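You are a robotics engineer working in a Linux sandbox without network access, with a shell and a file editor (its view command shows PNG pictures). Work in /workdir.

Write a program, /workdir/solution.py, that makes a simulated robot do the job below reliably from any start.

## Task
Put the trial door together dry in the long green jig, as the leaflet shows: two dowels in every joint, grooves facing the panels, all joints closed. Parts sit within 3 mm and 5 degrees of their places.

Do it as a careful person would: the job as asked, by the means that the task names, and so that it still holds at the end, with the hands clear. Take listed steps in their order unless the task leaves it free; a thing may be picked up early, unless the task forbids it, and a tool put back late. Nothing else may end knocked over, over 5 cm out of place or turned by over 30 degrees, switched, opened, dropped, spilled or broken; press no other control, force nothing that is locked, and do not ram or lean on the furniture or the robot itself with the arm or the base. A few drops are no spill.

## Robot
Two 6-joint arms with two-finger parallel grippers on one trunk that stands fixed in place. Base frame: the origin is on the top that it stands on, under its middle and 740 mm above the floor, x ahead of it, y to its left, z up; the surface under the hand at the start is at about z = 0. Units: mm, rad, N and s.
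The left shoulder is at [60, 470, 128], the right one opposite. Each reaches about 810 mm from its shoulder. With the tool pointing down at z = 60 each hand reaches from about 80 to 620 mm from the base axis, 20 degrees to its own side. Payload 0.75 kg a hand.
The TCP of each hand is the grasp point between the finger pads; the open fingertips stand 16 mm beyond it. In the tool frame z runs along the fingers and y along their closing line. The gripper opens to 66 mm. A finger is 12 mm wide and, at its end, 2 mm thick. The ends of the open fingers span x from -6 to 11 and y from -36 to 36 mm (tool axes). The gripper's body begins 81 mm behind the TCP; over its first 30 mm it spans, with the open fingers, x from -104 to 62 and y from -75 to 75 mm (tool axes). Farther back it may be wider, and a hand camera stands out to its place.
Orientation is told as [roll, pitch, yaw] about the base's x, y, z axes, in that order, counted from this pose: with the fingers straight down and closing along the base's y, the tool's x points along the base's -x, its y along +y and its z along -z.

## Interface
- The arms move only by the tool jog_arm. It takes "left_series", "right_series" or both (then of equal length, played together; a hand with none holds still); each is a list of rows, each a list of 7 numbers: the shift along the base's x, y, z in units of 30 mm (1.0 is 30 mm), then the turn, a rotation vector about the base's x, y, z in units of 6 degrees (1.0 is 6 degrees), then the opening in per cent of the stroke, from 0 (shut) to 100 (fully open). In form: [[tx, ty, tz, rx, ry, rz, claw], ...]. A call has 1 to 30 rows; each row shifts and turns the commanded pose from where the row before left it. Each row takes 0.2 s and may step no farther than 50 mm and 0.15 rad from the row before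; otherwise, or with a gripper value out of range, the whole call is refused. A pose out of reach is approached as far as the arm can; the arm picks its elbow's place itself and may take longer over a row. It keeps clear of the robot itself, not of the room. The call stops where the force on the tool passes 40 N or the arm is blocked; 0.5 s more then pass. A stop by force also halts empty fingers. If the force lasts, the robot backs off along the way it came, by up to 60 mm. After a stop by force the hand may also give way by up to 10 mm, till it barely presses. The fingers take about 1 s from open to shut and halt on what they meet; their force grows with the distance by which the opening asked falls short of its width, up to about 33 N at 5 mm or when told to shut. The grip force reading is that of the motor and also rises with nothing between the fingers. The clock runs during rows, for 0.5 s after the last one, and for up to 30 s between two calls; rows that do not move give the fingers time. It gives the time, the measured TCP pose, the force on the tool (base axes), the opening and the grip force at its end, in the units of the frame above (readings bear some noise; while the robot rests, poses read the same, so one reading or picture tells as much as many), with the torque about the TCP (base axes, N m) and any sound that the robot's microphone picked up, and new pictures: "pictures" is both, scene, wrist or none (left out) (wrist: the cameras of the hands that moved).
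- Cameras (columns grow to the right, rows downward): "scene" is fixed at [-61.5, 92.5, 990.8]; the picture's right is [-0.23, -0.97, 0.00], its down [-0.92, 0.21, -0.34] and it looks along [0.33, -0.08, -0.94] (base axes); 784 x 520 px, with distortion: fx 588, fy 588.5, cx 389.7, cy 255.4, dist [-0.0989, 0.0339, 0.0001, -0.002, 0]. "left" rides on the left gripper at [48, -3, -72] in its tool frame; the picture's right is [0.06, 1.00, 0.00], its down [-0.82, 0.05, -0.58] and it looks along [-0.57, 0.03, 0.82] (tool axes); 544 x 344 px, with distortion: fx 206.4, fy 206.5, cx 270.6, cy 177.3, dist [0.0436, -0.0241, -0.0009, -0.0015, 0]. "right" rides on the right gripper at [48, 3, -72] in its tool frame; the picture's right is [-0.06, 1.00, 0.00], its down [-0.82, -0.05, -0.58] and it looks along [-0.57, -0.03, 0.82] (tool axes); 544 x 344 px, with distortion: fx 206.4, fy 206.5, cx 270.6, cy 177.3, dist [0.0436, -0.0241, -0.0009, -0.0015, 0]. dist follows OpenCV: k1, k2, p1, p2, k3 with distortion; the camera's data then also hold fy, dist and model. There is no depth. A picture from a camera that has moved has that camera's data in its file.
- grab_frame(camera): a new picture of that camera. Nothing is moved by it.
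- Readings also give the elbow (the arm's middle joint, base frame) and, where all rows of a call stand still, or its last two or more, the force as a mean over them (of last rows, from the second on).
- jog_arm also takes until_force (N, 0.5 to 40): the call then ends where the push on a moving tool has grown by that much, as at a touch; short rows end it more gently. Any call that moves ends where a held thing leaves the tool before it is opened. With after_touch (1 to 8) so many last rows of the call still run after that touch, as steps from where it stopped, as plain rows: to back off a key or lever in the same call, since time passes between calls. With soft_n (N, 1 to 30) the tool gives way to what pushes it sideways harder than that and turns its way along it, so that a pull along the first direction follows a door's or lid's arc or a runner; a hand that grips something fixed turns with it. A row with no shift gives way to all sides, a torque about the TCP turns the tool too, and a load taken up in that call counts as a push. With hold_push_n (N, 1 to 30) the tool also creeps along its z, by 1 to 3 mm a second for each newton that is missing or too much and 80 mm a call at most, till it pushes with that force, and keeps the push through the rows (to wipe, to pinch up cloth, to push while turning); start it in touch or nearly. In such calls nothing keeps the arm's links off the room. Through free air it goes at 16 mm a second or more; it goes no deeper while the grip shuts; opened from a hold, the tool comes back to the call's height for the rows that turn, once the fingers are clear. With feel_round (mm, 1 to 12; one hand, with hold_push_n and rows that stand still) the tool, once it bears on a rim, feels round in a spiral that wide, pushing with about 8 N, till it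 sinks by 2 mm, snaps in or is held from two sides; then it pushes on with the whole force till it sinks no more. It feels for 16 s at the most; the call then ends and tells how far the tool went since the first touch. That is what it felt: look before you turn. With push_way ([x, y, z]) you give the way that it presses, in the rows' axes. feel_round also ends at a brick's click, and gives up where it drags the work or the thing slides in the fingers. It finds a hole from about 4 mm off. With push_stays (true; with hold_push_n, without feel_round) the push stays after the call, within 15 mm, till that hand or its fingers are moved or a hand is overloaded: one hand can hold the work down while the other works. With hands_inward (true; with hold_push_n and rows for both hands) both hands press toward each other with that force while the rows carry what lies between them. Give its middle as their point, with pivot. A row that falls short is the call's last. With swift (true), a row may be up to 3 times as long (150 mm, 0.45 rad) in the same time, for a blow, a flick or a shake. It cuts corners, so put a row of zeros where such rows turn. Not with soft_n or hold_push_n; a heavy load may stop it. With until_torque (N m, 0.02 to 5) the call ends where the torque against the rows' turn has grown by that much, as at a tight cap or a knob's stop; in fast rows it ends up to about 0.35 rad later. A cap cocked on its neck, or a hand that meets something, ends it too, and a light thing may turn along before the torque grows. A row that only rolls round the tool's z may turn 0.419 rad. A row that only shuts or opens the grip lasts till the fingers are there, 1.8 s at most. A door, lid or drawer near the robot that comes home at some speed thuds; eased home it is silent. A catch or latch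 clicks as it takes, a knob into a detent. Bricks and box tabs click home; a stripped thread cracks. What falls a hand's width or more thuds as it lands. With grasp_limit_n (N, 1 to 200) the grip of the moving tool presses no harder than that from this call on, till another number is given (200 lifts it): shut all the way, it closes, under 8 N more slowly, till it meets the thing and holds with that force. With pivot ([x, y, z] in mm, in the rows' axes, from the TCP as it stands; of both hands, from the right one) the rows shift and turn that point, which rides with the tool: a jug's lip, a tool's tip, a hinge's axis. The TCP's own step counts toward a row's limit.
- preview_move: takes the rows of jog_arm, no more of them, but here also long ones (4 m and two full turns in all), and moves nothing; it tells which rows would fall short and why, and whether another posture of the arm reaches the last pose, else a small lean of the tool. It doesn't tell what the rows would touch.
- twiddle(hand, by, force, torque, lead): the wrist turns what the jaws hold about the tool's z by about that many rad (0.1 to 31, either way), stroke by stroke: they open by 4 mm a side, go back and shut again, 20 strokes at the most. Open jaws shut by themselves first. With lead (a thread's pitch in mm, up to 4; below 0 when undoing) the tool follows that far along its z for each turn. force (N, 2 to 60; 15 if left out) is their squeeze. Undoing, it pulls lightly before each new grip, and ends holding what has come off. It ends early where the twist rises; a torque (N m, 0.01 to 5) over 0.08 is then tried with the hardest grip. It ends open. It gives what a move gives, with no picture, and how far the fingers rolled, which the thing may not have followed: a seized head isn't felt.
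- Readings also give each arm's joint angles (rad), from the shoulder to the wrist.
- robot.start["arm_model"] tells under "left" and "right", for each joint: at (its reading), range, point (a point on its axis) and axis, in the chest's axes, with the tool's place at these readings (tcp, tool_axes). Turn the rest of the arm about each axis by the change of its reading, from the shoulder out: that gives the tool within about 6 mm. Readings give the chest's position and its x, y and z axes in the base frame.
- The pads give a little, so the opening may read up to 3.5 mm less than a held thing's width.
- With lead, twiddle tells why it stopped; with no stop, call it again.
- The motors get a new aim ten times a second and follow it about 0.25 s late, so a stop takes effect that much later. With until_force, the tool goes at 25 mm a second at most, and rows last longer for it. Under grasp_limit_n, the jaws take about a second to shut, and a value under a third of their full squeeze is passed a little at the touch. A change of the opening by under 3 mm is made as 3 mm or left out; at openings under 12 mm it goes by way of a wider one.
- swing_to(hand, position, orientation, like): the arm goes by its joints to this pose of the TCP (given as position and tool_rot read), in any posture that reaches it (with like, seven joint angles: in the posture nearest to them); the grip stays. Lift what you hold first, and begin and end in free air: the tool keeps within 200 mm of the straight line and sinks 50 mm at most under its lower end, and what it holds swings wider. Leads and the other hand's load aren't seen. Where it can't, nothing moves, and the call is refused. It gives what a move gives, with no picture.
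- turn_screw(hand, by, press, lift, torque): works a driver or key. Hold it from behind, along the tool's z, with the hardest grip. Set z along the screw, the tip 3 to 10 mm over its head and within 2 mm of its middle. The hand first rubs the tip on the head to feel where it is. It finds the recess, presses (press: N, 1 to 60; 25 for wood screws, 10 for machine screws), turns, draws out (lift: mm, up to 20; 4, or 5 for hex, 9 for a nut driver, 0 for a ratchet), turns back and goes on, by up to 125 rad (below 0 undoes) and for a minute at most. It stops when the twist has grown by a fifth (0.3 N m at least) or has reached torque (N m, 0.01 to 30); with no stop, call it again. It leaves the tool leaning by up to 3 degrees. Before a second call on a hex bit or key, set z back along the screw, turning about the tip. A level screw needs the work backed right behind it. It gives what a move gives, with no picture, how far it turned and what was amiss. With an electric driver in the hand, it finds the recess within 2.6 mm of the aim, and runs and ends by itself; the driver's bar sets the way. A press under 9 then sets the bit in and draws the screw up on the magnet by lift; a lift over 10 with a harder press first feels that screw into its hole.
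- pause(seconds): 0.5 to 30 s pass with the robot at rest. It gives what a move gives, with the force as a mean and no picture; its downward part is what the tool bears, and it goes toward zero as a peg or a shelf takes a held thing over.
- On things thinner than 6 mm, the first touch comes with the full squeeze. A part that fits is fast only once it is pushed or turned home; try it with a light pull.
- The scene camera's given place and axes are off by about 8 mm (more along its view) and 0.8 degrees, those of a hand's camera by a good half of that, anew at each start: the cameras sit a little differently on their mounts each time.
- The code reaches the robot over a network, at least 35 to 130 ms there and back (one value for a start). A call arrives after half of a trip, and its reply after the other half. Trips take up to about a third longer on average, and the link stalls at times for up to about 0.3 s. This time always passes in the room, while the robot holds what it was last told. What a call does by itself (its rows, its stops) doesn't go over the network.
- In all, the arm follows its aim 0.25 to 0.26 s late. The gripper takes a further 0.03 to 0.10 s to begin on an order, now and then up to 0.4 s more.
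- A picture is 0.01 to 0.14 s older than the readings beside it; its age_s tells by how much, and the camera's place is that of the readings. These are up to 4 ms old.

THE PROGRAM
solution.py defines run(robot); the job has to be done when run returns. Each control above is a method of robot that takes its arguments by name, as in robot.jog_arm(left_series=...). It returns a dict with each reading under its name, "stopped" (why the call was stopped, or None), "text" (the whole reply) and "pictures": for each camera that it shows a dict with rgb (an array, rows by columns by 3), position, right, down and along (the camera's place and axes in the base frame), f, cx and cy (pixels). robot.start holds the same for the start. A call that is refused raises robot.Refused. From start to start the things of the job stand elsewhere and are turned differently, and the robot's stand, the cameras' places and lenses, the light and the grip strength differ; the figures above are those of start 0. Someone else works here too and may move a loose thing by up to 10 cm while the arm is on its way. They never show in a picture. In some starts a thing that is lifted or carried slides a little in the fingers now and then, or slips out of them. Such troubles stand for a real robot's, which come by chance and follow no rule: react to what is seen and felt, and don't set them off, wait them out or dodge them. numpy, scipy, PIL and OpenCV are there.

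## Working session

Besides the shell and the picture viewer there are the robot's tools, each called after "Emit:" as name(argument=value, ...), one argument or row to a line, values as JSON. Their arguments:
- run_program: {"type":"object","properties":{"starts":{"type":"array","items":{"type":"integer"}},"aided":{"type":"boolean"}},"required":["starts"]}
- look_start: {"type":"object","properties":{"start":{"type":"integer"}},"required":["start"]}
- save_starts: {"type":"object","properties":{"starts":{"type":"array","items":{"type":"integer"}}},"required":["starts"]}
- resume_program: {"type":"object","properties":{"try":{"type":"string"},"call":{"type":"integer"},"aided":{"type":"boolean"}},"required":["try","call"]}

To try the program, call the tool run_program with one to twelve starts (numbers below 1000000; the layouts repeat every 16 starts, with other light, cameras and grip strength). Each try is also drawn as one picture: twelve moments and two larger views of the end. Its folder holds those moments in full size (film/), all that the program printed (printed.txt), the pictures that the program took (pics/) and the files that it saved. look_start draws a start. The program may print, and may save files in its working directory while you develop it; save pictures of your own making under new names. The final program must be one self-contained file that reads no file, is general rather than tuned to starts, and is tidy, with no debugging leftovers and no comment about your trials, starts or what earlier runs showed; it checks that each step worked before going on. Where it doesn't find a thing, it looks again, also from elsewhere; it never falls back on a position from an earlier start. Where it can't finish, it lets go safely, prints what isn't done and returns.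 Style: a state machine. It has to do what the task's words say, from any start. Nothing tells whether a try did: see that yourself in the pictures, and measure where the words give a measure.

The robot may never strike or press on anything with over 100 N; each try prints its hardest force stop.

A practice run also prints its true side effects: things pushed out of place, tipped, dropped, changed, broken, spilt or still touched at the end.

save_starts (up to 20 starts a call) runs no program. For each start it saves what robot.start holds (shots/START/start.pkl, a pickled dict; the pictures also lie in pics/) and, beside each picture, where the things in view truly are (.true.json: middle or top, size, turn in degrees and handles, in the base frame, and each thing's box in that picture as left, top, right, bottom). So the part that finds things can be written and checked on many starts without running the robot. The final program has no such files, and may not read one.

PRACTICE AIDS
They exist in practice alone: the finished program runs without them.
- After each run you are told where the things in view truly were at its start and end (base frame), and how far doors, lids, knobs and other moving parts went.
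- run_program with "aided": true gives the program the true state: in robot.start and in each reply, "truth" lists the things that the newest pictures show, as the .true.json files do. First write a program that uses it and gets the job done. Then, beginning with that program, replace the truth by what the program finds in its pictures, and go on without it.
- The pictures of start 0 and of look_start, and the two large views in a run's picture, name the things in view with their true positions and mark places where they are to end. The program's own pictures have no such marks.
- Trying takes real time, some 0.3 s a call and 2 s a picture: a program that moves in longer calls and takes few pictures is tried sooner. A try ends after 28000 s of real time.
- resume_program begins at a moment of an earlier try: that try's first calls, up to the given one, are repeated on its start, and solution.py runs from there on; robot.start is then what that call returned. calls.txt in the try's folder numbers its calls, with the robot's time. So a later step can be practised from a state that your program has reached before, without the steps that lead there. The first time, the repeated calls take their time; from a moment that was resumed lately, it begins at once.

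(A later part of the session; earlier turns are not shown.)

```bash
cd /workdir && cat src/c_vision.py
```

```text
# ------------------------------------------------------------------------------------ vision

ALL_ROUND = unit(np.mgrid[-1:2, -1:2, -1:2].reshape(3, -1).T)


def tone(rgb):
    """Brightness and two colour contrasts, as logarithms: light and colour cast only shift them."""
    mix = np.float32([[0.2, 1.5, 0], [0.2, -1.5, 1.5], [0.2, 0, -1.5]])
    return np.log(np.asarray(rgb, np.float32) + 12) @ mix


def sample(image, spots):
    """The image's values at a two-dimensional array of pixel places."""
    return cv2.remap(image, spots.astype(np.float32), None, cv2.INTER_LINEAR, borderMode=cv2.BORDER_REPLICATE)


def rise(change, steps):
    """The part of changes in tone that goes the expected way; where none is expected, any way counts."""
    return np.where(steps.any(-1), (change * steps).sum(-1), norm(change, axis=-1))


class Picture:
    """A camera's picture, with the arms' postures and openings at that time."""

    def __init__(self, camera, data, reply):
        self.rgb, self.hand = np.ascontiguousarray(data["rgb"]), camera if camera in SIDE else None
        self.q = {hand: read_posture(reply, hand) for hand in SIDE}
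        self.opening = {hand: reply[hand + "_grip_width"] for hand in SIDE}
        self.focal = np.array([data["f"], data.get("fy", data["f"])])
        self.centre = np.array([data["cx"], data["cy"]])
        self.dist = np.array(data.get("dist", np.zeros(5)), float)
        axes = np.array([data["right"], data["down"], data["along"]]).T
        self.told = pose(data["position"], Rotation.from_matrix(axes).as_matrix())
        self.sharp = cv2.GaussianBlur(self.rgb.astype(np.float32), (0, 0), 0.6)
        self.tones = {blur: tone(cv2.GaussianBlur(self.sharp, (0, 0), blur)) for blur in (1, 2)}
        self.free = None

    def cover(self, image, hulls):
        """Fills in the outlines of convex sets of points that are given in the camera's axes."""
        for hull in hulls:
            points = hull[hull[:, 2] > 10]
            if len(points):
                cv2.fillConvexPoly(image, cv2.convexHull(np.int32(np.round(self.pixels(points)))), 1)
        return image

    def shows(self, spots):
        u, v = np.moveaxis(np.round(spots).astype(int), -1, 0)
        return self.free[np.clip(v, 0, self.free.shape[0] - 1), np.clip(u, 0, self.free.shape[1] - 1)]

    def pixels(self, points):
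        """Where points that are given in the camera's axes appear."""
        x, y = np.moveaxis(points[..., :2] / np.maximum(points[..., 2:], 1e-3), -1, 0)
        k1, k2, p1, p2, k3 = self.dist
        r2 = np.minimum(x * x + y * y, 2.9)
        scale = 1 + r2 * (k1 + r2 * (k2 + r2 * k3)) + 2 * np.clip(p1 * y + p2 * x, -0.05, 0.05)
        return np.stack([x * scale + p2 * r2, y * scale + p1 * r2], -1) * self.focal + self.centre

    def rays(self, spots):
        matrix = np.diag([*self.focal, 1.0])
        matrix[:2, 2] = self.centre
        flat = cv2.undistortPointsIter(spots.reshape(-1, 1, 2), matrix, self.dist, None, None, (3, 25, 1e-3))
        return np.c_[flat[:, 0], np.ones(len(flat))]

    def contrast(self, spots, normals, steps, blur):
        """How well edges at these places (one row for each guess) show the expected steps in tone."""
        reach = normals * (blur + 0.5)
        change = sample(self.tones[blur], spots + reach) - sample(self.tones[blur], spots - reach)
        return np.where(self.shows(spots), np.tanh(rise(change, steps) / 0.25), 0.15).mean(-1)

    def find_edges(self, spots, normals, steps, reach):
        """For each spot: how far along its normal the expected edge lies, and whether there is one."""
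        offsets = np.arange(-np.ceil(reach) - 1.5, np.ceil(reach) + 1.6, 0.5)
        line = spots[:, None] + normals[:, None] * offsets[:, None]
        along = normals[:, None, ::-1] * (1, -1)
        profile = sum(sample(self.sharp, line + along * k) for k in (-0.8, 0, 0.8)) / 3
        tones = tone(profile)
        step = rise(tones[:, 5:-1] - tones[:, 1:-5], steps[:, None])
        slope = norm(profile[:, 3:-1] - profile[:, 1:-3], axis=2)
        before, here, after = slope[:, :-2], slope[:, 1:-1], slope[:, 2:]
        peak = (here >= before) & (here > after) & (here > 5) & (step > 0.04)
        score = peak * np.minimum(step, 0.25) * np.exp(-0.5 * (offsets[3:-3] / reach) ** 2)
        best = np.arange(len(spots)), score.argmax(1)
        fine = (before - after)[best] / np.minimum((before - 2 * here + after)[best], -1e-6)
        return offsets[3:-3][best[1]] + 0.25 * np.clip(fine, -1, 1), score[best] > 0


class Unknown:
    """Six numbers of the filter's state: a pose, corrected in its own axes, or six joint errors."""

    def __init__(self, value, first):
        self.value, self.rows = value, slice(first, first + 6)

    def corrected(self, change):
        d = change[self.rows]
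        return self.value + d if self.value.ndim == 1 else self.value @ pose(d[:3], rot(d[3:]))


class Body:
    """A thing of the job.  Its place is given in the axes of its bearer: a hand, a body or None for the bench."""

    def __init__(self, shape, place, bearer):
        self.shape, self.place, self.bearer = shape, place, bearer
        self.veiled = 0.0  # a holder may hide it up to this height


class World:
    """What is known of the things, of the arms' errors and of the cameras' mounts."""

    OFFSET = np.array([1.2, 1.2, 1.2, 3, 3, 3]) * DEG
    DRIFT = np.array([0.06, 0.06, 0.06, 0.1, 0.1, 0.1]) * DEG
    JITTER = np.array([0.035, 0.035, 0.04, 0.06, 0.06, 0.06]) * DEG

    def __init__(self, scene, mounts, postures):
        self.unknowns, self.cov, self.bodies = [], np.zeros((0, 0)), []
        self.random = np.random.default_rng(0)
        self.q = dict(postures)
        self.scene = self.unknown(scene, np.zeros(6))
        self.mount = {h: self.unknown(mounts[h], [4, 4, 6] + [0.3 * DEG] * 3) for h in SIDE}
        self.errors = {h: [self.unknown(np.zeros(6), spread) for spread in (self.OFFSET, self.DRIFT, self.JITTER)]
                       for h in SIDE}

    def unknown(self, value, spread):
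        self.unknowns.append(Unknown(value, len(self.cov)))
        self.cov = np.pad(self.cov, (0, 6))
        self.cov[-6:, -6:] = np.diag(np.square(spread))
        return self.unknowns[-1]

    def add(self, shape, place, spread, bearer=None):
        self.bodies.append(Body(shape, self.unknown(place, spread), bearer))
        return self.bodies[-1]

    def state(self):
        return {u: u.value for u in self.unknowns}, self.cov.copy(), dict(self.q), list(self.bodies)

    def restore(self, state):
        values, cov, q, bodies = state
        self.unknowns, self.cov, self.q, self.bodies = list(values), cov.copy(), dict(q), list(bodies)
        for unknown, value in values.items():
            unknown.value = value

    def best_of(self, fit, options):
        """Tries a fit with each option, keeps the outcome of the one that scores best and tells that score."""
        before, outcomes = self.state(), []
        for option in options:
            outcomes.append((fit(option), self.state()))
            self.restore(before)
        score, state = max(outcomes, key=lambda outcome: outcome[0])
        self.restore(state)
        return score

    def fade(self, unknown, keep, added):
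        self.cov[unknown.rows] *= np.reshape(keep, (-1, 1))
        self.cov[:, unknown.rows] *= keep
        self.cov[unknown.rows, unknown.rows] += added

    def moved(self, hand, q):
        """Takes a new posture of an arm; its small errors change with the way it has gone."""
        if np.array_equal(q, self.q[hand]):
            return
        _, drift, jitter = self.errors[hand]
        change = np.abs(q - self.q[hand])
        for error, spread, keep in ((drift, self.DRIFT, np.exp(-norm(change) / 0.5 - change / 0.05)),
                                    (jitter, self.JITTER, np.exp(-change / 0.001))):
            error.value = error.value * keep
            self.fade(error, keep, np.diag(spread**2 * (1 - keep**2)))
        self.q[hand] = q

    def loosen(self, body, spread, about=(0, 0, 0), keep=1.0):
        """Allows that a body has shifted and turned, in its own axes, about a point of it."""
        A = adjoint(pose(about))
        self.fade(body.place, keep, A @ np.diag(np.square(spread)) @ A.T)

    def put(self, body, bearer, place, spread, about=(0, 0, 0)):
        """Hands a body over to a new bearer, in whose axes the place is given."""
        body.bearer, body.place.value, body.veiled = bearer, place, 0.0
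        self.loosen(body, spread, about, keep=0.0)

    def turn_about(self, body):
        """Gives a body the axes of its twin that is turned half round."""
        body.place.value = body.place.value @ HALF_TURN
        self.fade(body.place, np.array([-1.0, -1, 1, -1, -1, 1]), 0.0)

    def joint_error(self, hand):
        return sum(error.value for error in self.errors[hand])

    def tool(self, hand):
        return forward(hand, self.q[hand] + self.joint_error(hand))[0]

    def place(self, body):
        """The pose of a body or of any other bearer in the base frame."""
        if isinstance(body, Body):
            return self.place(body.bearer) @ body.place.value
        return self.tool(body) if body else np.eye(4)

    def chain(self, bearer, unknown):
        """A pose in the base frame, and its twist for a change of each number of the state."""
        T, A = np.eye(4), np.zeros((6, len(self.cov)))
        if isinstance(bearer, Body):
            T, A = self.chain(bearer.bearer, bearer.place)
        elif bearer:
            T, axes = forward(bearer, self.q[bearer] + self.joint_error(bearer))
            for error in self.errors[bearer]:
                A[:, error.rows] = axes
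        T = T @ unknown.value
        A[:, unknown.rows] = adjoint(T)
        return T, A

    def camera(self, picture):
        for hand in SIDE:
            self.moved(hand, picture.q[hand])
        return self.chain(picture.hand, self.mount.get(picture.hand, self.scene))

    def mask(self, picture):
        """Marks the pixels that the robot does not cover."""
        robot, view = np.zeros(picture.rgb.shape[:2], np.uint8), inv(self.camera(picture)[0])
        for hand, opening in picture.opening.items():
            if hand != picture.hand:
                balls = arm_balls(hand, self.q[hand] + self.joint_error(hand), opening)[:, None]
                picture.cover(robot, apply(view, balls[..., :3]) + balls[..., 3:] * ALL_ROUND)
                continue
            for sign in (1, -1):
                line = picture.pixels(apply(inv(self.mount[hand].value), finger_outline(sign, opening)))
                base, low = line[0] - (0, 6), line[-1] + 3 * (line[-1] - line[-2])
                outline = [base + (sign * 600, 0), base, *line, low, low + (sign * 600, 0)]
                cv2.fillPoly(robot, [np.int32(np.round(outline))], 1)
        robot[[0, -1]] = robot[:, [0, -1]] = 1
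        picture.free = cv2.dilate(robot, cv2.getStructuringElement(cv2.MORPH_ELLIPSE, (7, 7))) == 0
        return picture

    def view(self, picture, body):
        """A body's pose in the camera's axes, and its twist in its own axes for each number of the state."""
        (camera, by_camera), (place, by_place) = self.camera(picture), self.chain(body.bearer, body.place)
        return inv(camera) @ place, adjoint(inv(place)) @ (by_place - by_camera)

    def cast(self, eye, rays):
        """Depth, paint and unsigned normal of what the rays hit."""
        depth = np.where(rays[:, 2] < -1e-3, (eye[2] + 5) / np.maximum(-rays[:, 2], 1e-3), 1e6)
        x, y, _ = (eye + rays * depth[:, None]).T
        paint = np.where((x > 0) & (x < 490) & (np.abs(y) < 480), BENCH, BACKDROP)
        normal = np.tile(Z, (len(rays), 1))
        for body in self.bodies:
            T = self.place(body)
            far, colour, face = body.shape.cast(apply(inv(T), eye), rays @ T[:3, :3])
            hit = far < depth
            depth[hit], paint[hit] = far[hit], colour[hit]
            normal[hit] = 0.3 if body.shape is DOWEL else np.abs(T[:3, face[hit]].T)
        return depth, paint, normal

    def outline(self, picture, body):
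        """The points on a body's edges that should show well, with their normals and steps in tone.

        The step is zero where it cannot be foreseen: at a dowel, before the backdrop, between two upright faces.
        """
        camera, view = self.camera(picture)[0], self.view(picture, body)[0]
        points, ways = body.shape.edges(inv(view)[:3, 3])
        seen = apply(view, points)
        spots = picture.pixels(seen)
        along = picture.pixels(apply(view, points + 0.2 * ways)) - spots
        normals = unit(along)[:, ::-1] * (1, -1)
        rows = np.flatnonzero((seen[:, 2] > 20) & (norm(seen[:, :2], axis=1) < 1.5 * seen[:, 2])
                              & picture.shows(spots))
        rows = rows[self.cast(camera[:3, 3], seen[rows] @ camera[:3, :3].T)[0] > 1 - 0.3 / seen[rows, 2]]
        cells = np.c_[np.round(spots[rows] / (1.5 if body.shape is DOWEL else 2.5)), np.round(ways[rows])]
        rows = rows[np.unique(cells, axis=0, return_index=True)[1]]
        if not len(rows):
            return points[rows], normals[rows], np.zeros((0, 3))
        beside = spots[rows] + normals[rows] * np.array([-2.2, -0.3, 0.3, 2.2])[:, None, None]
        _, paint, facing = self.cast(camera[:3, 3], picture.rays(beside) @ camera[:3, :3].T)
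        looks = np.c_[tone(COLOURS[paint] * (0.55 + 0.45 * facing[:, 2:])), 0.15 * facing[:, :2]]
        paint, changes = paint.reshape(4, -1), np.diff(looks.reshape(4, -1, 5), axis=0)
        before, size, after = norm(changes, axis=2)
        good = (size > 0.12) & (np.maximum(before, after) < 0.6 * size) & (paint != VAGUE).all(0)
        good &= apply(camera, seen[rows])[:, 2] > body.veiled + 3
        steps = changes[1, :, :3]
        foreseen = (norm(steps, axis=1) > 0.12) & ~np.isin(paint[1:3], (BACKDROP, BEECH)).any(0)
        foreseen &= (paint[1:3] != SAGE).all(0) | (paint[1:3] == BENCH).any(0)
        return points[rows[good]], normals[rows[good]], (unit(steps) * foreseen[:, None])[good]

    @staticmethod
    def flow(picture, view, points):
        """Where a body's points appear, and how that changes with a twist of the body."""
        spots = picture.pixels(apply(view, points))
        moved = np.stack([points + 0.01 * e for e in np.eye(3)] + [points + np.cross(1e-4 * e, points)
                                                                   for e in np.eye(3)])
        change = (picture.pixels(apply(view, moved)) - spots) / np.repeat([0.01, 1e-4], 3)[:, None, None]
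        return spots, np.moveaxis(change, 0, -1)

    def search(self, picture, spots, flow, normals, steps, cov):
        """The twist, among those that the filter allows, that lays the outline best on the picture."""
        rows = self.random.permutation(len(spots))[:400]
        spots, flow, normals, steps = spots[rows], flow[rows], normals[rows], steps[rows]
        root = np.linalg.cholesky(cov + 1e-14 * np.eye(6))
        flow = np.float32(flow @ root).reshape(-1, 6).T
        guesses = self.random.normal(size=(2500, 6)) * self.random.uniform(0.2, 1.5, (2500, 1))
        for blur in (2, 2, 2, 1, 1, 1):
            moved = np.float32(spots) + (np.float32(guesses) @ flow).reshape(len(guesses), -1, 2)
            score = picture.contrast(moved, np.float32(normals), steps, blur) - 0.004 * (guesses**2).sum(1)
            best = guesses[np.argsort(-score)[:20]]
            scatter = self.random.normal(size=(300, 20)) @ (best - best.mean(0)) / 8
            guesses = np.vstack([best, best[self.random.integers(0, 6, 300)] + scatter])
        return root @ best[0]

    def observe(self, picture, body, need=0.5):
        """Fits a body to a picture.  Tells the share of its outline that was found, and the outline's size.

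        The filter takes the fit only if that share is as large as needed.
        """
        view, A = self.view(picture, body)
        start = [Unknown(u.value, u.rows.start) for u in self.unknowns]
        gain, shift = self.cov @ A.T, np.zeros(6)
        cov = A @ gain
        points, normals, steps = self.outline(picture, body)
        if len(points) < 8:
            return 0.0, 0
        slack = adjoint(pose(points.mean(0))) * np.repeat([0.1, 0.001], 3)
        cov += slack @ slack.T
        spots, flow = self.flow(picture, view, points)
        doubt = np.sqrt(np.percentile(np.einsum("nik,kl,nil->n", flow, cov, flow), 80))

        def settle(twist):
            change = gain @ np.linalg.solve(cov, twist)
            for unknown, was in zip(self.unknowns, start):
                unknown.value = was.corrected(change)

        if doubt > 1.3:
            shift = self.search(picture, spots, flow, normals, steps, cov)
        for reach in (3, 2, 1.5):
            if doubt > 1.3 and reach != 2:
                settle(shift)
                points, normals, steps = self.outline(picture, body)
                if len(points) < 8:
                    settle(0 * shift)
                    return 0.0, 0
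            spots, flow = self.flow(picture, view @ pose(shift[:3], rot(shift[3:])), points)
            offset, found = picture.find_edges(spots, normals, steps, reach)
            J = np.einsum("ni,nik->nk", normals, flow)
            target = offset + J @ shift
            for _ in range(6):
                weight = found / (1 + ((target - J @ shift) / (0.3 * reach)) ** 2) / 0.8**2
                information = J.T @ (J * weight[:, None])
                shift = np.linalg.solve(information + inv(cov), J.T @ (weight * target))
        share = np.mean(found & (np.abs(target - J @ shift) < 0.8))
        settle(shift * (share >= need))
        if share >= need:
            self.cov -= gain @ np.linalg.solve(np.eye(6) + information @ cov, information) @ gain.T
            self.cov = (self.cov + self.cov.T) / 2
        return share, len(points)

    def see_fingers(self, picture):
        """Finds how a camera sits on its hand from the outline of the open fingers."""
        mount, share = self.mount[picture.hand], np.linspace(0.15, 0.85, 12)[:, None]
        points, ways, signs = [], [], []
        for sign in (1, -1):
            back, ridge, front, rear, low = finger_outline(sign, picture.opening[picture.hand])
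            for a, b in (((back + ridge) / 2, ridge), (front, rear), (rear, (rear + low) / 2)):
                points.append(a + share * (b - a))
                ways.append(np.tile(sign * unit(b - a), (len(share), 1)))
        points, ways = np.vstack(points), np.vstack(ways)
        view, A = inv(mount.value), -adjoint(mount.value)
        gain = self.cov[:, mount.rows] @ A.T
        cov = A @ gain[mount.rows] + np.diag(np.repeat([0.1, 0.002], 3) ** 2)
        spots, flow = self.flow(picture, view, points)
        normals = unit(picture.pixels(apply(view, points + ways)) - spots)[:, ::-1] * (-1, 1)
        steps = np.tile(np.float32([1, 0, 0]), (len(points), 1))
        picture.free = np.ones(picture.rgb.shape[:2], bool)
        shift = self.search(picture, spots, flow, normals, steps, cov)
        for reach in (3, 2, 1.5):
            spots, flow = self.flow(picture, view @ pose(shift[:3], rot(shift[3:])), points)
            offset, found = picture.find_edges(spots, normals, steps, reach)
            J = np.einsum("ni,nik->nk", normals, flow)
            target = offset + J @ shift
            for _ in range(6):
                weight = found / (1 + ((target - J @ shift) / (0.3 * reach)) ** 2) / 0.8**2
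                information = J.T @ (J * weight[:, None])
                shift = np.linalg.solve(information + inv(cov), J.T @ (weight * target))
        share = np.mean(found & (np.abs(target - J @ shift) < 0.8))
        if share >= 0.6:
            change = gain @ np.linalg.solve(cov, shift)
            for unknown in self.unknowns:
                unknown.value = unknown.corrected(change)
            self.cov -= gain @ np.linalg.solve(np.eye(6) + information @ cov, information) @ gain.T
        return share
```

```bash
cd /workdir && cat dev/rec.py dev/go.py dev/go2.py dev/mk.py; cat dev/dbg.py; ls dev; ls; df -h . | tail -1
```

```text
import pickle, time, traceback, io, base64, zlib
np.set_printoptions(precision=2,suppress=True,linewidth=200)
_LOG=open('log.txt','w')
_REC=[]
_BASE=[0]
_T0=[0]; CAP=4800
def ncall(): return _BASE[0]+len(_REC)-1
def log(*a): print('[%d]'%ncall(),*a,file=_LOG,flush=True)
def fmt(T): return '%s %s'%(np.round(T[:3,3],1),np.round(Rotation.from_matrix(T[:3,:3]).as_euler('xyz',degrees=True),2))
def fd(d): return np.round(np.r_[d[:3],d[3:]/DEG],2)
def extra(t): return [l for l in t.split('\n') if not l.startswith(('left_','right_','chest','time_s')) and 'joints allow' not in l]
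class Recorder:
    def __init__(s,robot): s._r=robot; s.start=robot.start; s.Refused=robot.Refused; _REC.append(('start',{},robot.start))
    def __getattr__(s,n):
        def f(**k):
            if len(_REC)<3: _T0[0]=time.time()
            if time.time()-_T0[0]>CAP: raise SystemError('real time is up')
            r=getattr(s._r,n)(**k); _REC.append((n,k,r))
            if r.get('stopped'): log('STOP',r['stopped'][:150])
            return r
        return f
class _P(pickle.Pickler):
    def persistent_id(s,o):
        if isinstance(o,Recorder): return 'ROBOT'
        if isinstance(o,Shape) or (isinstance(o,type) and o.__module__==Shape.__module__):
            return next(k for k,v in globals().items() if v is o)
def dumps(o):
    b=io.BytesIO(); _P(b).dump(o); return zlib.compress(b.getvalue(),1)
_CK={}
def save(o,name=''):
    _CK[ncall()]=dumps(o); log('CHECKPOINT',name)
def resume(robot):
    class U(pickle.Unpickler):
        def persistent_load(s,k): return robot if k=='ROBOT' else globals()[k]
    _BASE[0]=RESUME[0]
    return U(io.BytesIO(zlib.decompress(base64.b64decode(RESUME[1])))).load()
def _pack():
    out=[]
    for n,k,r in _REC:
        r=dict(r); r['pictures']={c:dict(p,rgb=cv2.imencode('.png',np.ascontiguousarray(p['rgb']))[1]) for c,p in (r.get('pictures') or {}).items()}
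        out.append((n,k,r))
    for name,o in (('rec',out),('ck',(_BASE[0],_CK))):
        b=pickle.dumps(o)
        for i in range(0,len(b),30000000): open('%s.%02d'%(name,i//30000000),'wb').write(b[i:i+30000000])
def recorded(main):
    def run(robot):
        t0=time.time()
        try: main(Recorder(robot))
        except Exception: log(traceback.format_exc()); print(traceback.format_exc()[-300:])
        log('real',time.time()-t0); _pack()
    return run
PEEK=False
def peek(job):
    if PEEK and job.piece.support.shape is not LOWER_RAIL or job.piece.shape is UPPER_RAIL:
        for h in (OTHER[job.hand],job.hand): job.rig.robot.grab_frame(camera=h)
        save(job)
SWAYS=[(0,2.5,0,0),(0,0,0,2*DEG),(0,2.5,0,1.5*DEG),(0,4,0,0)]
@recorded
def run(robot):
    if 'RESUME' in globals():
        job=resume(robot)
        if 'time_s' in robot.start: job.rig.take(robot.start)
    else: job=Job(robot)
    try: job.run()
    finally:
        print('state',job.state,job.piece and job.piece.name,'done',len(job.done))
CAP=1500
@recorded
def run(robot):
    job=resume(robot)
    if 'time_s' in robot.start: job.rig.take(robot.start)
    job.todo=[p for p in job.todo if p not in job.done]
    for p in job.todo+job.done:
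        if p.name.startswith('dowel in'): p.seat[2,3]=159; p.entry=21
    job.todo[-1].entry=14
    try: job.run()
    finally:
        print('state',job.state,job.piece and job.piece.name,'done',len(job.done))
"""mk.py script [try call]: builds solution.py from src, the recorder and a dev script."""
import sys,glob,pickle,base64
s=''.join(open(f).read() for f in sorted(glob.glob('/workdir/src/[a-z]_*.py')))
if len(sys.argv)>1:
    s+=open('/workdir/dev/rec.py').read()+open(sys.argv[1]).read()
if len(sys.argv)>2:
    ck=pickle.loads(b''.join(open(f,'rb').read() for f in sorted(glob.glob(f'/workdir/runs/{sys.argv[2]}/ck.*'))))[1]; n=int(sys.argv[3])
    s+='\nRESUME=(%d,%r)\n'%(n,base64.b64encode(ck[n]))
open('/workdir/solution.py','w').write(s); compile(s,'solution','exec')
import sys,pickle,glob,time
exec(''.join(open(f).read() for f in sorted(glob.glob('/workdir/src/[a-z]_*.py'))))
np.set_printoptions(precision=2,suppress=True,linewidth=200)
def toolof(d,h): return pose(d[h+'_position'],Rotation.from_euler('xyz',d[h+'_tool_rot']).as_matrix()@TOOL_DOWN)
def picof(d,c):
    return Picture(c,d['pictures'][c],d)
def worldof(d):
    return World(picof(d,'scene').told,{h:inv(toolof(d,h))@picof(d,h).told for h in SIDE},{h:read_posture(d,h) for h in SIDE})
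def sheet(ims,c,name='/workdir/pics/a.png'):
    H=max(i.shape[0] for i in ims);W=max(i.shape[1] for i in ims)
    ims=[cv2.copyMakeBorder(i,0,H-i.shape[0],0,W-i.shape[1],0) for i in ims]
    while len(ims)%c: ims.append(ims[0]*0)
    cv2.imwrite(name,np.vstack([np.hstack(ims[i:i+c]) for i in range(0,len(ims),c)])[:,:,::-1])
def overlay(w,p,sc=2,bodies=None):
    im=p.rgb.copy(); im[~p.free]=im[~p.free]//2+np.uint8([0,0,60])
    im=cv2.resize(im,None,fx=sc,fy=sc,interpolation=cv2.INTER_CUBIC)
    for b in bodies or w.bodies:
        P=w.outline(p,b)[0]; q=np.round((p.pixels(apply(w.view(p,b)[0],P))+.5)*sc-.5).astype(int); [cv2.circle(im,(int(a),int(b)),int(sc//3),(255,0,255),-1) for a,b in q]
    return im
def loadrec(run):
    R=pickle.load(open(f'/workdir/runs/{run}/rec.pkl','rb')); out=[]; last=None
    for n,k,r in R:
        if 'time_s' in r: last=r
        d=dict(last); d.update(call=n,args=k,text=r['text'],pictures={c:dict(p,rgb=cv2.imdecode(p['rgb'],1)) for c,p in r['pictures'].items()}); out.append(d)
    return out
def extra(t): return [l for l in t.split('\n') if not l.startswith(('left_','right_','chest','time_s')) and 'joints allow' not in l]
import io,zlib
def fmt(T): return '%s %s'%(np.round(T[:3,3],1),np.round(Rotation.from_matrix(T[:3,:3]).as_euler('xyz',degrees=True),2))
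def fd(d): return np.round(np.r_[d[:3],d[3:]/DEG],2)
def unpack(run,name):
    return pickle.loads(b''.join(open(f,'rb').read() for f in sorted(glob.glob(f'/workdir/runs/{run}/{name}.*'))))
class Run:
    """A recorded try: r[call] is the reply, r.pic(call) the picture, r.state(call) the last checkpoint up to that call."""
    def __init__(s,name):
        s.R=unpack(name,'rec'); s.base,s.ck=unpack(name,'ck')
    def __getitem__(s,n):
        i=n-s.base; c,k,r=s.R[i]; last=next(x[2] for x in s.R[i::-1] if 'time_s' in x[2])
        return dict(last,call=c,args=k,text=r['text'],pictures={c:dict(p,rgb=cv2.imdecode(p['rgb'],1)) for c,p in r['pictures'].items()})
    def pics(s,a=0,b=10**6): return [i+s.base for i,x in enumerate(s.R) if x[0]=='grab_frame' and a<=i+s.base<=b]
    def pic(s,n,w=None):
        d=s[n]; p=picof(d,list(d['pictures'])[0]); return w.mask(p) if w else p
    def state(s,n):
        class U(pickle.Unpickler):
            def persistent_load(s,k): return None if k=='ROBOT' else globals().get(k,Job)
        return U(io.BytesIO(zlib.decompress(s.ck[max([k for k in s.ck if k<=n] or [min(s.ck)])]))).load()
def crop(im,c,half,sc=1):
    c=(np.array(c)*sc).astype(int); h=(np.array(half)*sc).astype(int)
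    im=cv2.copyMakeBorder(im,h[1],h[1],h[0],h[0],0); c=np.clip(c,0,np.array(im.shape[1::-1])-2*h)
    return im[c[1]:c[1]+2*h[1],c[0]:c[0]+2*h[0]]
def label(im,t):
    im=np.ascontiguousarray(im); cv2.putText(im,str(t),(3,14),0,.5,(0,255,255),1); return im
dbg.py
dow.py
dumpstock.py
e1.py
e2.py
e3.py
e4.py
ed.py
f1.py
f2.py
givefit.py
go.py
go2.py
jt.py
kin0.py
lead.py
leadfit.py
lean.py
lg
lib0.py
low.py
lq
lr
mk.py
mkstock.py
model0.py
mont.py
moves.py
ov.py
par
par2
pf.py
plot.py
pr.py
rec.py
sh.py
sid.py
t_cal.py
t_find.py
t_plan.py
t_size.py
t_stock.py
t_survey.py
tip.py
tipz.py
tp
util.py
vis0.py
x0.py
x1.py
x2.py
x2lib.py
x3.py
x4.py
x5.py
z.py
zz.py
dev
pics
runs
shots
solution.py
src
start0
/dev/vda        252G  5.4G   76G   7% /
```

```bash
cd /workdir && cat dev/pf.py; ls runs | tail -30; python3 dev/pf.py 037_start27 . | cut -c1-600
```

```text
"""pf.py RUN [regex]: per piece the press rounds as force:height"""
import sys,re,glob
pat=sys.argv[2] if len(sys.argv)>2 else '.'
for d in sorted(glob.glob('/workdir/runs/%s_start*'%sys.argv[1])):
    try: L=open(d+'/log.txt').read().split('\n')
    except Exception: continue
    name=None; out=[]
    for l in L:
        m=re.search(r'CHECKPOINT press (.*) t=',l)
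        if m: name=m[1]; out.append([name])
        m=re.search(r'  press (\w+) (\S+) (\S+) (\d+) \[\s*(\S+)\s+(\S+)\s+([-\d.]+)\s*\] \[\s*(\S+)\s+(\S+)\s+([-\d.]+)',l)
        if m and out: out[-1].append('%s:%.0f'%(m[4],float(m[7])))
    print(d[-7:],' | '.join(' '.join(o[1:]) for o in out if re.search(pat,o[0])))
030_start1
030_start3
031_start1
031_start12
031_start15
031_start3
031_start4
031_start6
032_start1
032_start12
032_start15
032_start3
032_start4
032_start6
033_start16
033_start17
033_start19
033_start20
033_start21
033_start22
033_start23
033_start24
033_start26
033_start27
033_start28
033_start30
034_start27
035_start27
036_start27
037_start27
```

```bash
cd /workdir && for s in 16 17 19 27 30; do echo == $s; python3 dev/pf.py 033_start$s . | cut -c1-260; done
```

```text
== 16
== 17
== 19
== 27
== 30
```

```bash
cd /workdir && python3 dev/pf.py 033 . | cut -c1-900; grep -n "press" runs/037_start27/log.txt | cut -c1-170 | tail -60
```

```text
start16 10:12 14:10 18:5 21:2 24:2 | 10:12 14:10 18:8 21:3 24:1 26:1 | 10:8 14:2 18:1 | 10:10 14:4 18:2 21:1 24:1 | 10:12 14:9 18:4 21:2 24:2 | 10:11 14:10 18:10 21:3 24:2 26:2 | 10:14 14:10 18:4 21:1 | 10:10 14:3 18:1
start17 10:10 14:8 18:4 21:2 24:2 | 10:12 14:11 18:10 21:5 24:2 26:2 | 10:12 14:6 18:3 21:1 24:1 | 10:10 14:5 18:1 21:1 24:1 | 10:9 14:1 18:0 | 10:7 14:1 18:1 | 10:9 14:7 18:2 21:1 24:1 | 10:14 14:8 18:0
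start19 10:11 14:6 18:1 21:1 | 10:11 14:11 18:8 21:3 24:1 26:0 | 10:10 14:3 18:1 21:1 | 10:4 14:1 18:1 | 10:11 14:10 18:8 21:2 24:2 | 10:12 14:10 18:7 21:2 24:1 | 10:12 14:7 18:1 | 10:13 14:13 18:7 21:0
start20 10:9 14:2 18:2 21:2 | 10:11 14:7 18:2 21:2 | 10:12 14:4 18:1 21:1 | 10:7 14:1 18:1 | 10:10 14:4 18:1 21:1 | 10:10 14:9 18:2 21:1 24:1 | 10:11 14:4 18:-0 | 10:13 14:9 18:0
start21 10:10 14:7 18:1 21:1 | 10:11 14:8 18:5 21:1 24:1 | 10:10 14:4 18:1 | 10:10 14:6 18:1 21:1 | 10:10 14:5 18:2 21:1 24:1 | 10:11 14:10 18:4 21:1 24:1 | 10:6 14:2 18:0
start22 10:13 14:12 18:10 21:10 24:4 26:2 26:2 | 10:14 14:10 18:4 21:2 24:2 | 10:14 14:10 18:4 21:2 24:2 | 10:14 14:14 18:10 21:4 24:2 26:2 | 10:12 14:9 18:2 21:1 | 10:14 14:10 18:3 21:1 24:1 | 10:5 14:0 | 10:13 14:4 18:1 | 10:13 14:8 18:0 | 10:1 14:1 18:1 | 10:1 14:0 | 10:15 14:14 18:1 21:1 | 10:16 14:4 18:-21 | 10:-0 | 10:14 14:9 18:1 21:1 | 10:15 14:15 18:14 21:14 24:13 26:13 26:5 26:-0 | 10:10 10:9 14:9 18:8 21:8 24:8 10:9 14:9 18:9 21:9 24:8 26:8 26:8 26:8 26:8 26:8 26:7 26:6 26:1 10:13 14:11 18:10 21:7 24:-14 | 10:-14
start23 10:11 14:6 18:2 21:2 | 10:14 14:11 18:9 21:7 24:4 26:2 26:1 | 10:11 14:5 18:2 21:1 24:1 | 10:11 14:5 18:1 21:1 | 10:11 14:9 18:4 21:2 24:1
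start24 10:11 14:6 18:1 21:1 | 10:12 14:10 18:4 21:2 24:2 | 10:12 14:7 18:1 21:1 24:1 | 10:13 14:13 18:10 21:3 24:1 26:1 | 10:11 14:5 18:2 21:2 | 10:11 14:5 18:2 21:2 24:2 | 10:4 14:0 | 10:15 14:12 18:11 21:5 24:0
start26 10:14 14:12 18:10 21:9 24:4 26:2 26:2 | 10:13 14:10 18:6 21:1 24:1 | 10:7 14:1 18:1 | 10:10 14:6 18:1 21:1 | 10:10 14:4 18:1 21:1 | 10:11 14:10 18:5 21:2 24:1 | 10:13 14:11 18:4 21:0 | 10:15 14:14 18:11 21:7 24:-0
start27 10:12 14:10 18:7 21:3 24:2 26:1 | 10:11 14:8 18:3 21:1 24:1 | 10:12 14:8 18:2 21:1 24:1 | 10:11 14:9 18:3 21:1 24:1 | 10:10 14:3 18:2 21:2 | 10:9 14:3 18:2 21:2 | 10:14 14:12 18:11 21:7 24:2 26:0 | 10:11 14:0 | 10:12 14:7 18:1 21:1 | 10:1 14:1 | 10:1 14:0 | 10:15 14:4 18:-23 | 10:-0 | 10:14 14:6 18:1 | 10:14 14:13 18:11 21:3 24:1 26:1 | 10:16 14:16 18:15 21:15 24:-13 | 10:3 14:-14 | 10:-0
start28 10:14 14:11 18:9 21:3 24:2 26:2 | 10:11 14:7 18:2 21:2 | 10:12 14:10 18:3 21:2 24:2 | 10:12 14:10 18:4 21:2 24:2 26:2 | 10:10 14:2 18:2 | 10:12 14:9 18:3 21:2 24:2 | 10:8 14:4 18:0
start30 10:10 14:4 18:1 21:1 | 10:10 14:8 18:3 21:1 24:1 | 10:7 14:3 18:1 21:1 | 10:8 14:1 18:1 | 10:10 14:2 18:2 | 10:13 14:7 18:4 21:2 24:2 | 10:4 14:0 | 10:10 14:0
3:[830]   press 10 [0.8 1.1] l [-0.3  -0.99 14.28] [-3.  4.  8.]
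4:[831]   press 14 [0.8 1.1] l [ 0.54 -1.14 10.91] [-2.  2. 13.]
5:[832]   press 18 [0.8 1.1] l [ 0.86 -0.71  1.97] [-4.  5. 12.]
6:[833]   press 18 [0.8 1.1] l [ 1.07 -1.03  1.73] [ 3. -4. 26.]
55:[868] CHECKPOINT press dowel in the muntin t=1879
57:[872]   press 10 [0.8 1.1] l [ 0.96 -0.81 14.52] [ 0.  0. 11.]
58:[873]   press 14 [0.8 1.1] l [2.17 0.14 7.97] [-1.  2. 11.]
59:[874]   press 14 [0.8 1.1] l [2.19 0.28 1.73] [-4.  6.  8.]
60:[875]   press 18 [0.8 1.1] l [0.91 0.47 1.24] [-0.  2. 22.]
61:[876]   press 18 [0.8 1.1] l [0.23 0.54 1.26] [-0.  2. 23.]
118:[918] CHECKPOINT press dowel in the right stile t=1983
120:[924]   press 10 [0.8 1.1] r [ 0.07  1.22 15.77] [-1. -2.  9.]
121:[925]   press 14 [0.8 1.1] r [-0.05  0.98 15.05] [ 0. -0. 17.]
122:[926]   press 18 [0.8 1.1] r [ 0.33  0.65 13.04] [-5. -8. 12.]
123:[927]   press 21 [0.8 1.1] r [ 1.26 -0.55  6.54] [ 1. -0. 19.]
124:[928]   press 21 [0.8 1.1] r [ 0.35 -0.8   1.98] [-2. -5. 17.]
125:[929]   press 21 [0.8 1.1] r [ 0.1  -0.72  1.77] [-4. -8. 17.]
179:[971] CHECKPOINT press dowel in the right stile t=2102
181:[975]   press 10 [0.8 1.1] r [ 0.72  2.31 17.  ] [ 3.  4. 18.]
182:[976]   press 14 [0.8 1.1] r [-0.97  1.94 16.85] [ 1.  1. 19.]
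183:[977]   press 18 [0.8 1.1] r [-1.22  1.17 16.73] [-4. -5. 16.]
184:[978]   press 21 [0.8 1.1] r [-1.03  0.84 16.5 ] [-1. -2. 21.]
185:[979]   press 24 [0.8 1.1] r [ 0.69  0.36 16.02] [ 4.  4. 32.]
186:[980]   press 25 [0.8 1.1] r [ 1.38 -0.24 15.28] [ 0. -1. 29.]
187:[981]   press 25 [0.8 1.1] r [ 1.54 -0.36 14.74] [ 0. -2. 26.]
188:[982]   press 25 [0.8 1.1] r [ 0.13 -1.66 14.21] [-3. -5. 21.]
189:[983]   press 25 [0.8 1.1] r [ 0.15 -1.58 13.56] [-3. -4. 22.]
190:[984]   press 25 [0.8 1.1] r [ 0.6  -1.21 12.9 ] [ 0. -1. 24.]
191:[985]   press 25 [0.8 1.1] r [ 0.93 -0.69 12.42] [ 2.  0. 30.]
192:[986]   press 25 [0.8 1.1] r [ 1.57 -0.45 11.66] [ 5.  5. 36.]
193:[987]   press 25 [0.8 1.1] r [ 2.4  -0.18 11.15] [ 3.  1. 31.]
194:[988]   press 25 [0.8 1.1] r [ 1.25 -0.43  9.38] [ 0. -3. 23.]
195:[989]   press 25 [0.8 1.1] r [ 0.88 -0.34  7.55] [-4. -8. 19.]
196:[990]   press 25 [0.8 1.1] r [ 0.59 -0.16  4.89] [-2. -5. 22.]
198:[994] TROUBLE press the part does not go home
205:[996] CHECKPOINT press dowel in the right stile t=2215
207:[1000]   press 10 [0.8 1.1] r [ 1.54 -0.31  4.78] [-2. -5. 13.]
208:[1001]   press 14 [0.8 1.1] r [ 1.29 -0.27  4.67] [-3. -6. 16.]
209:[1002]   press 18 [0.8 1.1] r [ 1.16 -0.16  3.6 ] [ 1. -1. 22.]
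210:[1003]   press 21 [0.8 1.1] r [ 1.53 -0.5   1.71] [ 3.  1. 26.]
211:[1004]   press 21 [0.8 1.1] r [ 0.07 -0.56  1.39] [ 1. -1. 27.]
302:[1060] CHECKPOINT press top rail t=2362
311:[1077]   press 10 [0.  2.5 0.  0. ] l [ 0.77 -2.24 11.12] [-0.  1. 11.] r [ 0.89 -1.38  9.66] [-4. -9.  7.]
313:[1080]   press 14 [0.   0.   0.   0.03] l [-1.28 -2.27 11.06] [ 4. -5. 14.] r [-1.47 -1.09  9.78] [ 6.  8. 15.]
315:[1083]   press 18 [0.   2.5  0.   0.03] l [-0.9  -2.08 10.28] [ 4. -5. 15.] r [-2.55 -0.36  9.58] [ 5.  8. 18.]
317:[1086]   press 21 [0 4 0 0] l [ 1.75 -1.82  8.14] [ 4. -3. 27.] r [-0.5   1.45  9.39] [ 1.  2. 23.]
319:[1089]   press 24 [0.  2.5 0.  0. ] l [ 0.21 -1.42  7.94] [ 2. -3. 28.] r [-0.19  1.59  8.9 ] [-1. -1. 29.]
321:[1092]   press 24 [0.   0.   0.   0.03] l [-1.2  -1.06  8.26] [ 5. -7. 22.] r [-1.22 -0.11  9.19] [ 4.  6. 22.]
323:[1095]   press 24 [0.   2.5  0.   0.03] l [-1.34 -0.92  8.1 ] [ 2. -4. 18.] r [-1.95 -1.52  9.26] [ 3.  4. 21.]
325:[1098]   press 24 [0 4 0 0] l [ 0.17 -1.09  7.57] [ 2. -3. 27.] r [-1.38  1.44  8.8 ] [ 1.  2. 27.]
327:[1101]   press 24 [0.  2.5 0.  0. ] l [ 0.98 -1.06  7.5 ] [ 3. -3. 26.] r [-0.63  0.83  8.66] [-1. -1. 28.]
329:[1104]   press 24 [0.   0.   0.   0.03] l [-0.36 -0.7   7.63] [ 5. -7. 22.] r [-1.22 -1.42  8.87] [ 4.  6. 22.]
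331:[1107]   press 24 [0.   2.5  0.   0.03] l [ 0.28 -0.59  7.55] [ 6. -8. 22.] r [-0.5  -2.53  9.02] [ 4.  6. 22.]
333:[1110]   press 24 [0 4 0 0] l [ 0.66 -0.42  7.02] [ 0. -1. 25.] r [0.54 0.16 8.77] [-3. -2. 22.]
335:[1113]   press 24 [0.  2.5 0.  0. ] l [ 0.59 -0.26  6.85] [ 0. -1. 26.] r [0.29 0.86 8.54] [-4. -5. 22.]
337:[1116]   press 24 [0.   0.   0.   0.03] l [-0.39 -0.58  7.33] [ 6. -7. 24.] r [-1.34  1.01  8.9 ] [ 4.  9. 22.]
339:[1119]   press 24 [0.   2.5  0.   0.03] l [-0.7  -0.55  7.38] [ 6. -7. 22.] r [-1.72  0.57  8.83] [ 4. 10. 22.]
341:[1122]   press 24 [0 4 0 0] l [ 5.7  -1.84 -2.2 ] [ 3. -1. 16.] r [0.89 0.59 3.85] [-1. -2. 20.]
343:[1125]   press 24 [0.  2.5 0.  0. ] l [  6.98  -3.54 -20.03] [-5.  4. -4.] r [  7.16   3.   -25.03] [2. 3. 4.]
347:[1132] TROUBLE press a move was cut short
```

```bash
cd /workdir && grep -n -A200 "CHECKPOINT poise top" runs/035_start27/log.txt | grep -v "CHECKPOINT $" | grep -v nudge | cut -c1-150 | head -70
```

```text
392:[1228] CHECKPOINT poise top rail t=2480
395-[1232]   look [0.82 0.67 0.81 0.   0.   0.   0.   0.   0.   0.87 0.73 0.82 0.88 0.79 0.92 0.   0.9  0.68 0.   0.  ]
396-[1232]   look load 0.86
398-[1232]   tops [array([ 0.95, -0.  ,  0.1 ]), array([ 2.21, -1.18,  0.13]), array([ 1.46,  0.32, -0.06])]
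399-[1232]   align [-0.08 -0.9  -0.16 -0.03  0.65 -0.05]
404-[1238]     wider 118.0 -5 0.9
405-[1238]   look [0.85 0.68 0.88 0.   0.   0.   0.   0.   0.   0.85 0.69 0.83 0.9  0.83 0.87 0.   0.88 0.83 0.7  0.  ]
406-[1238]   look load 0.83
408-[1238]   tops [array([ 1.07, -0.04,  0.12]), array([ 2.28, -1.27,  0.13]), array([ 1.39,  0.29, -0.05])]
409-[1238]   align [ 0.03  0.1   0.   -0.09  0.83 -0.17]
410-[1238] CHECKPOINT lower top rail t=2493
411-[1239]   lower [ 0.38 -0.48 13.04 -0.2   0.96 -0.22] [-4.83 -8.61 -2.3 ]
412-[1240]   lower 0 [ 0.62 -0.1  12.82 -0.1   1.01 -0.21] [-3.06 -6.92  4.93]
413-[1240] CHECKPOINT push top rail t=2498
414-[1241]   pushed [-3.37 -2.28 10.84 -0.16  0.08  0.14] [-3.33 -2.21] [-2.09 -3.23 -0.1 ]
415-[1244]     wider 42.0 5 0.79
416-[1244]     wider 42.0 5 0.44
417-[1244]     wider 42.0 5 0.94
418-[1244]   look [0.73 0.69 0.78 0.   0.   0.   0.   0.   0.   0.79 0.94 0.44 0.71 0.94 0.39 0.   0.   0.   0.   0.  ]
419-[1244]     wider 346.0 25 0.75
420-[1244]   look load 0.75
422-[1244]   tops [array([-3.  , -0.24,  0.19]), array([ 2.45, -1.33,  0.14]), array([-0.79,  0.32, -0.06])]
423-[1244]   seen [-4.01  6.13 11.01  0.09  0.52  0.1 ]
432-[1252] CHECKPOINT release top rail t=2518
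433-[1254] CHECKPOINT check top rail t=2521
434-[1256]     wider 42.0 5 0.81
435-[1256]     wider 118.0 -25 0.95
436-[1256]   look [0.81 0.64 0.92 0.   0.   0.   0.   0.   0.   0.81 0.72 0.62 0.95 0.83 0.05 0.   0.   0.75 0.   0.  ]
437-[1256]   look door 0.93
439-[1256]   RESULT top rail [ 0.93 -0.41 10.64  0.5  -1.6   0.04] 0.93 0.2
440-[1256] CHECKPOINT press top rail t=2521
441-[1257]   watch left 180 45 72 12
442-[1260]   look [0.82 0.83 0.   0.   0.   0.   0.   0.   0.   0.71 0.   0.   0.   0.55 0.   0.   0.   0.   0.91 0.5 ]
443-[1260]   look door 0.81
446-[1268]   press right 7.7 -152.0 10 [-0.36  0.94  9.66] [ 0.41  1.01 11.93]
448-[1271]   press right 7.7 -152.0 14 [-0.23  1.63  9.46] [ 0.47  0.38 17.37]
450-[1274]   press right 7.7 -152.0 18 [-0.03  1.75  8.89] [ 0.56  0.67 18.75]
452-[1277]   press right 7.7 -152.0 21 [-0.53 -0.21  8.36] [-4.89 -6.06 15.83]
454-[1280]   press right 7.7 -152.0 24 [-1.69 -0.22  8.25] [-2.58 -2.85 20.98]
456-[1284]   left at [-1.03  0.38  8.87]
457-[1287]   watch right 180 45 72 12
458-[1290]     wider 42.0 5 0.66
459-[1290]     wider 118.0 5 0.91
460-[1290]   look [0.58 0.82 0.   0.   0.   0.   0.   0.   0.   0.66 0.91 0.   0.   0.   0.94 0.5  0.   0.   0.   0.  ]
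461-[1290]   look door 0.93
464-[1297]   press left 3.0 152.0 10 [ 3.21 -2.06  9.63] [-0.83  1.04  9.16]
466-[1300]   press left 3.0 152.0 14 [ 4.89 -1.44  8.09] [-0.58  2.23 13.89]
468-[1303]   press left 3.0 152.0 18 [ 4.26 -1.58  7.29] [ 0.5   0.38 22.76]
470-[1306]   press left 3.0 152.0 21 [ 3.79 -1.83  7.  ] [ 1.06  0.98 23.99]
472-[1309]   press left 3.0 152.0 24 [ 2.32 -1.12  6.45] [-4.85  4.64 18.38]
474-[1312]   press left 3.0 152.0 27 [ 1.49 -1.12  6.17] [ 0.9   0.27 27.84]
476-[1315]   press left 3.0 152.0 30 [ 2.07 -0.61  3.49] [ 1.33 -0.18 26.72]
478-[1319]   left at [ 2.12 -1.21  4.36]
479-[1322]   watch left 180 45 72 12
480-[1325]     wider 42.0 5 0.55
481-[1325]   look [0.71 0.82 0.   0.   0.   0.   0.   0.   0.   0.55 0.   0.   0.   0.59 0.   0.   0.   0.   0.   0.  ]
482-[1325]     wider 346.0 -25 0.9
483-[1325]   look door 0.9
486-[1331]   press right 6.1 -152.0 10 [8.29 0.08 9.35] [ 2.07  1.12 18.75]
488-[1334]   press right 6.1 -152.0 14 [6.79 0.02 8.83] [-0.72 -1.51 15.68]
490-[1337]   press right 6.1 -152.0 18 [5.26 0.66 8.17] [-5.44 -8.3  12.59]
492-[1340]   press right 6.1 -152.0 21 [3.28 0.49 7.86] [-6.13 -8.46 14.72]
494-[1343]   press right 6.1 -152.0 24 [4.47 0.26 7.48] [ 3.34  1.92 32.37]
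496-[1346]   press right 6.1 -152.0 27 [ 3.34 -0.12  6.88] [ 1.12  0.51 30.12]
497-[1346] Traceback (most recent call last):
498-  File "solution.py", line 1825, in run
499-    try: main(Recorder(robot))
500-         ~~~~^^^^^^^^^^^^^^^^^
501-  File "solution.py", line 1840, in run
502-    try: job.run()
```

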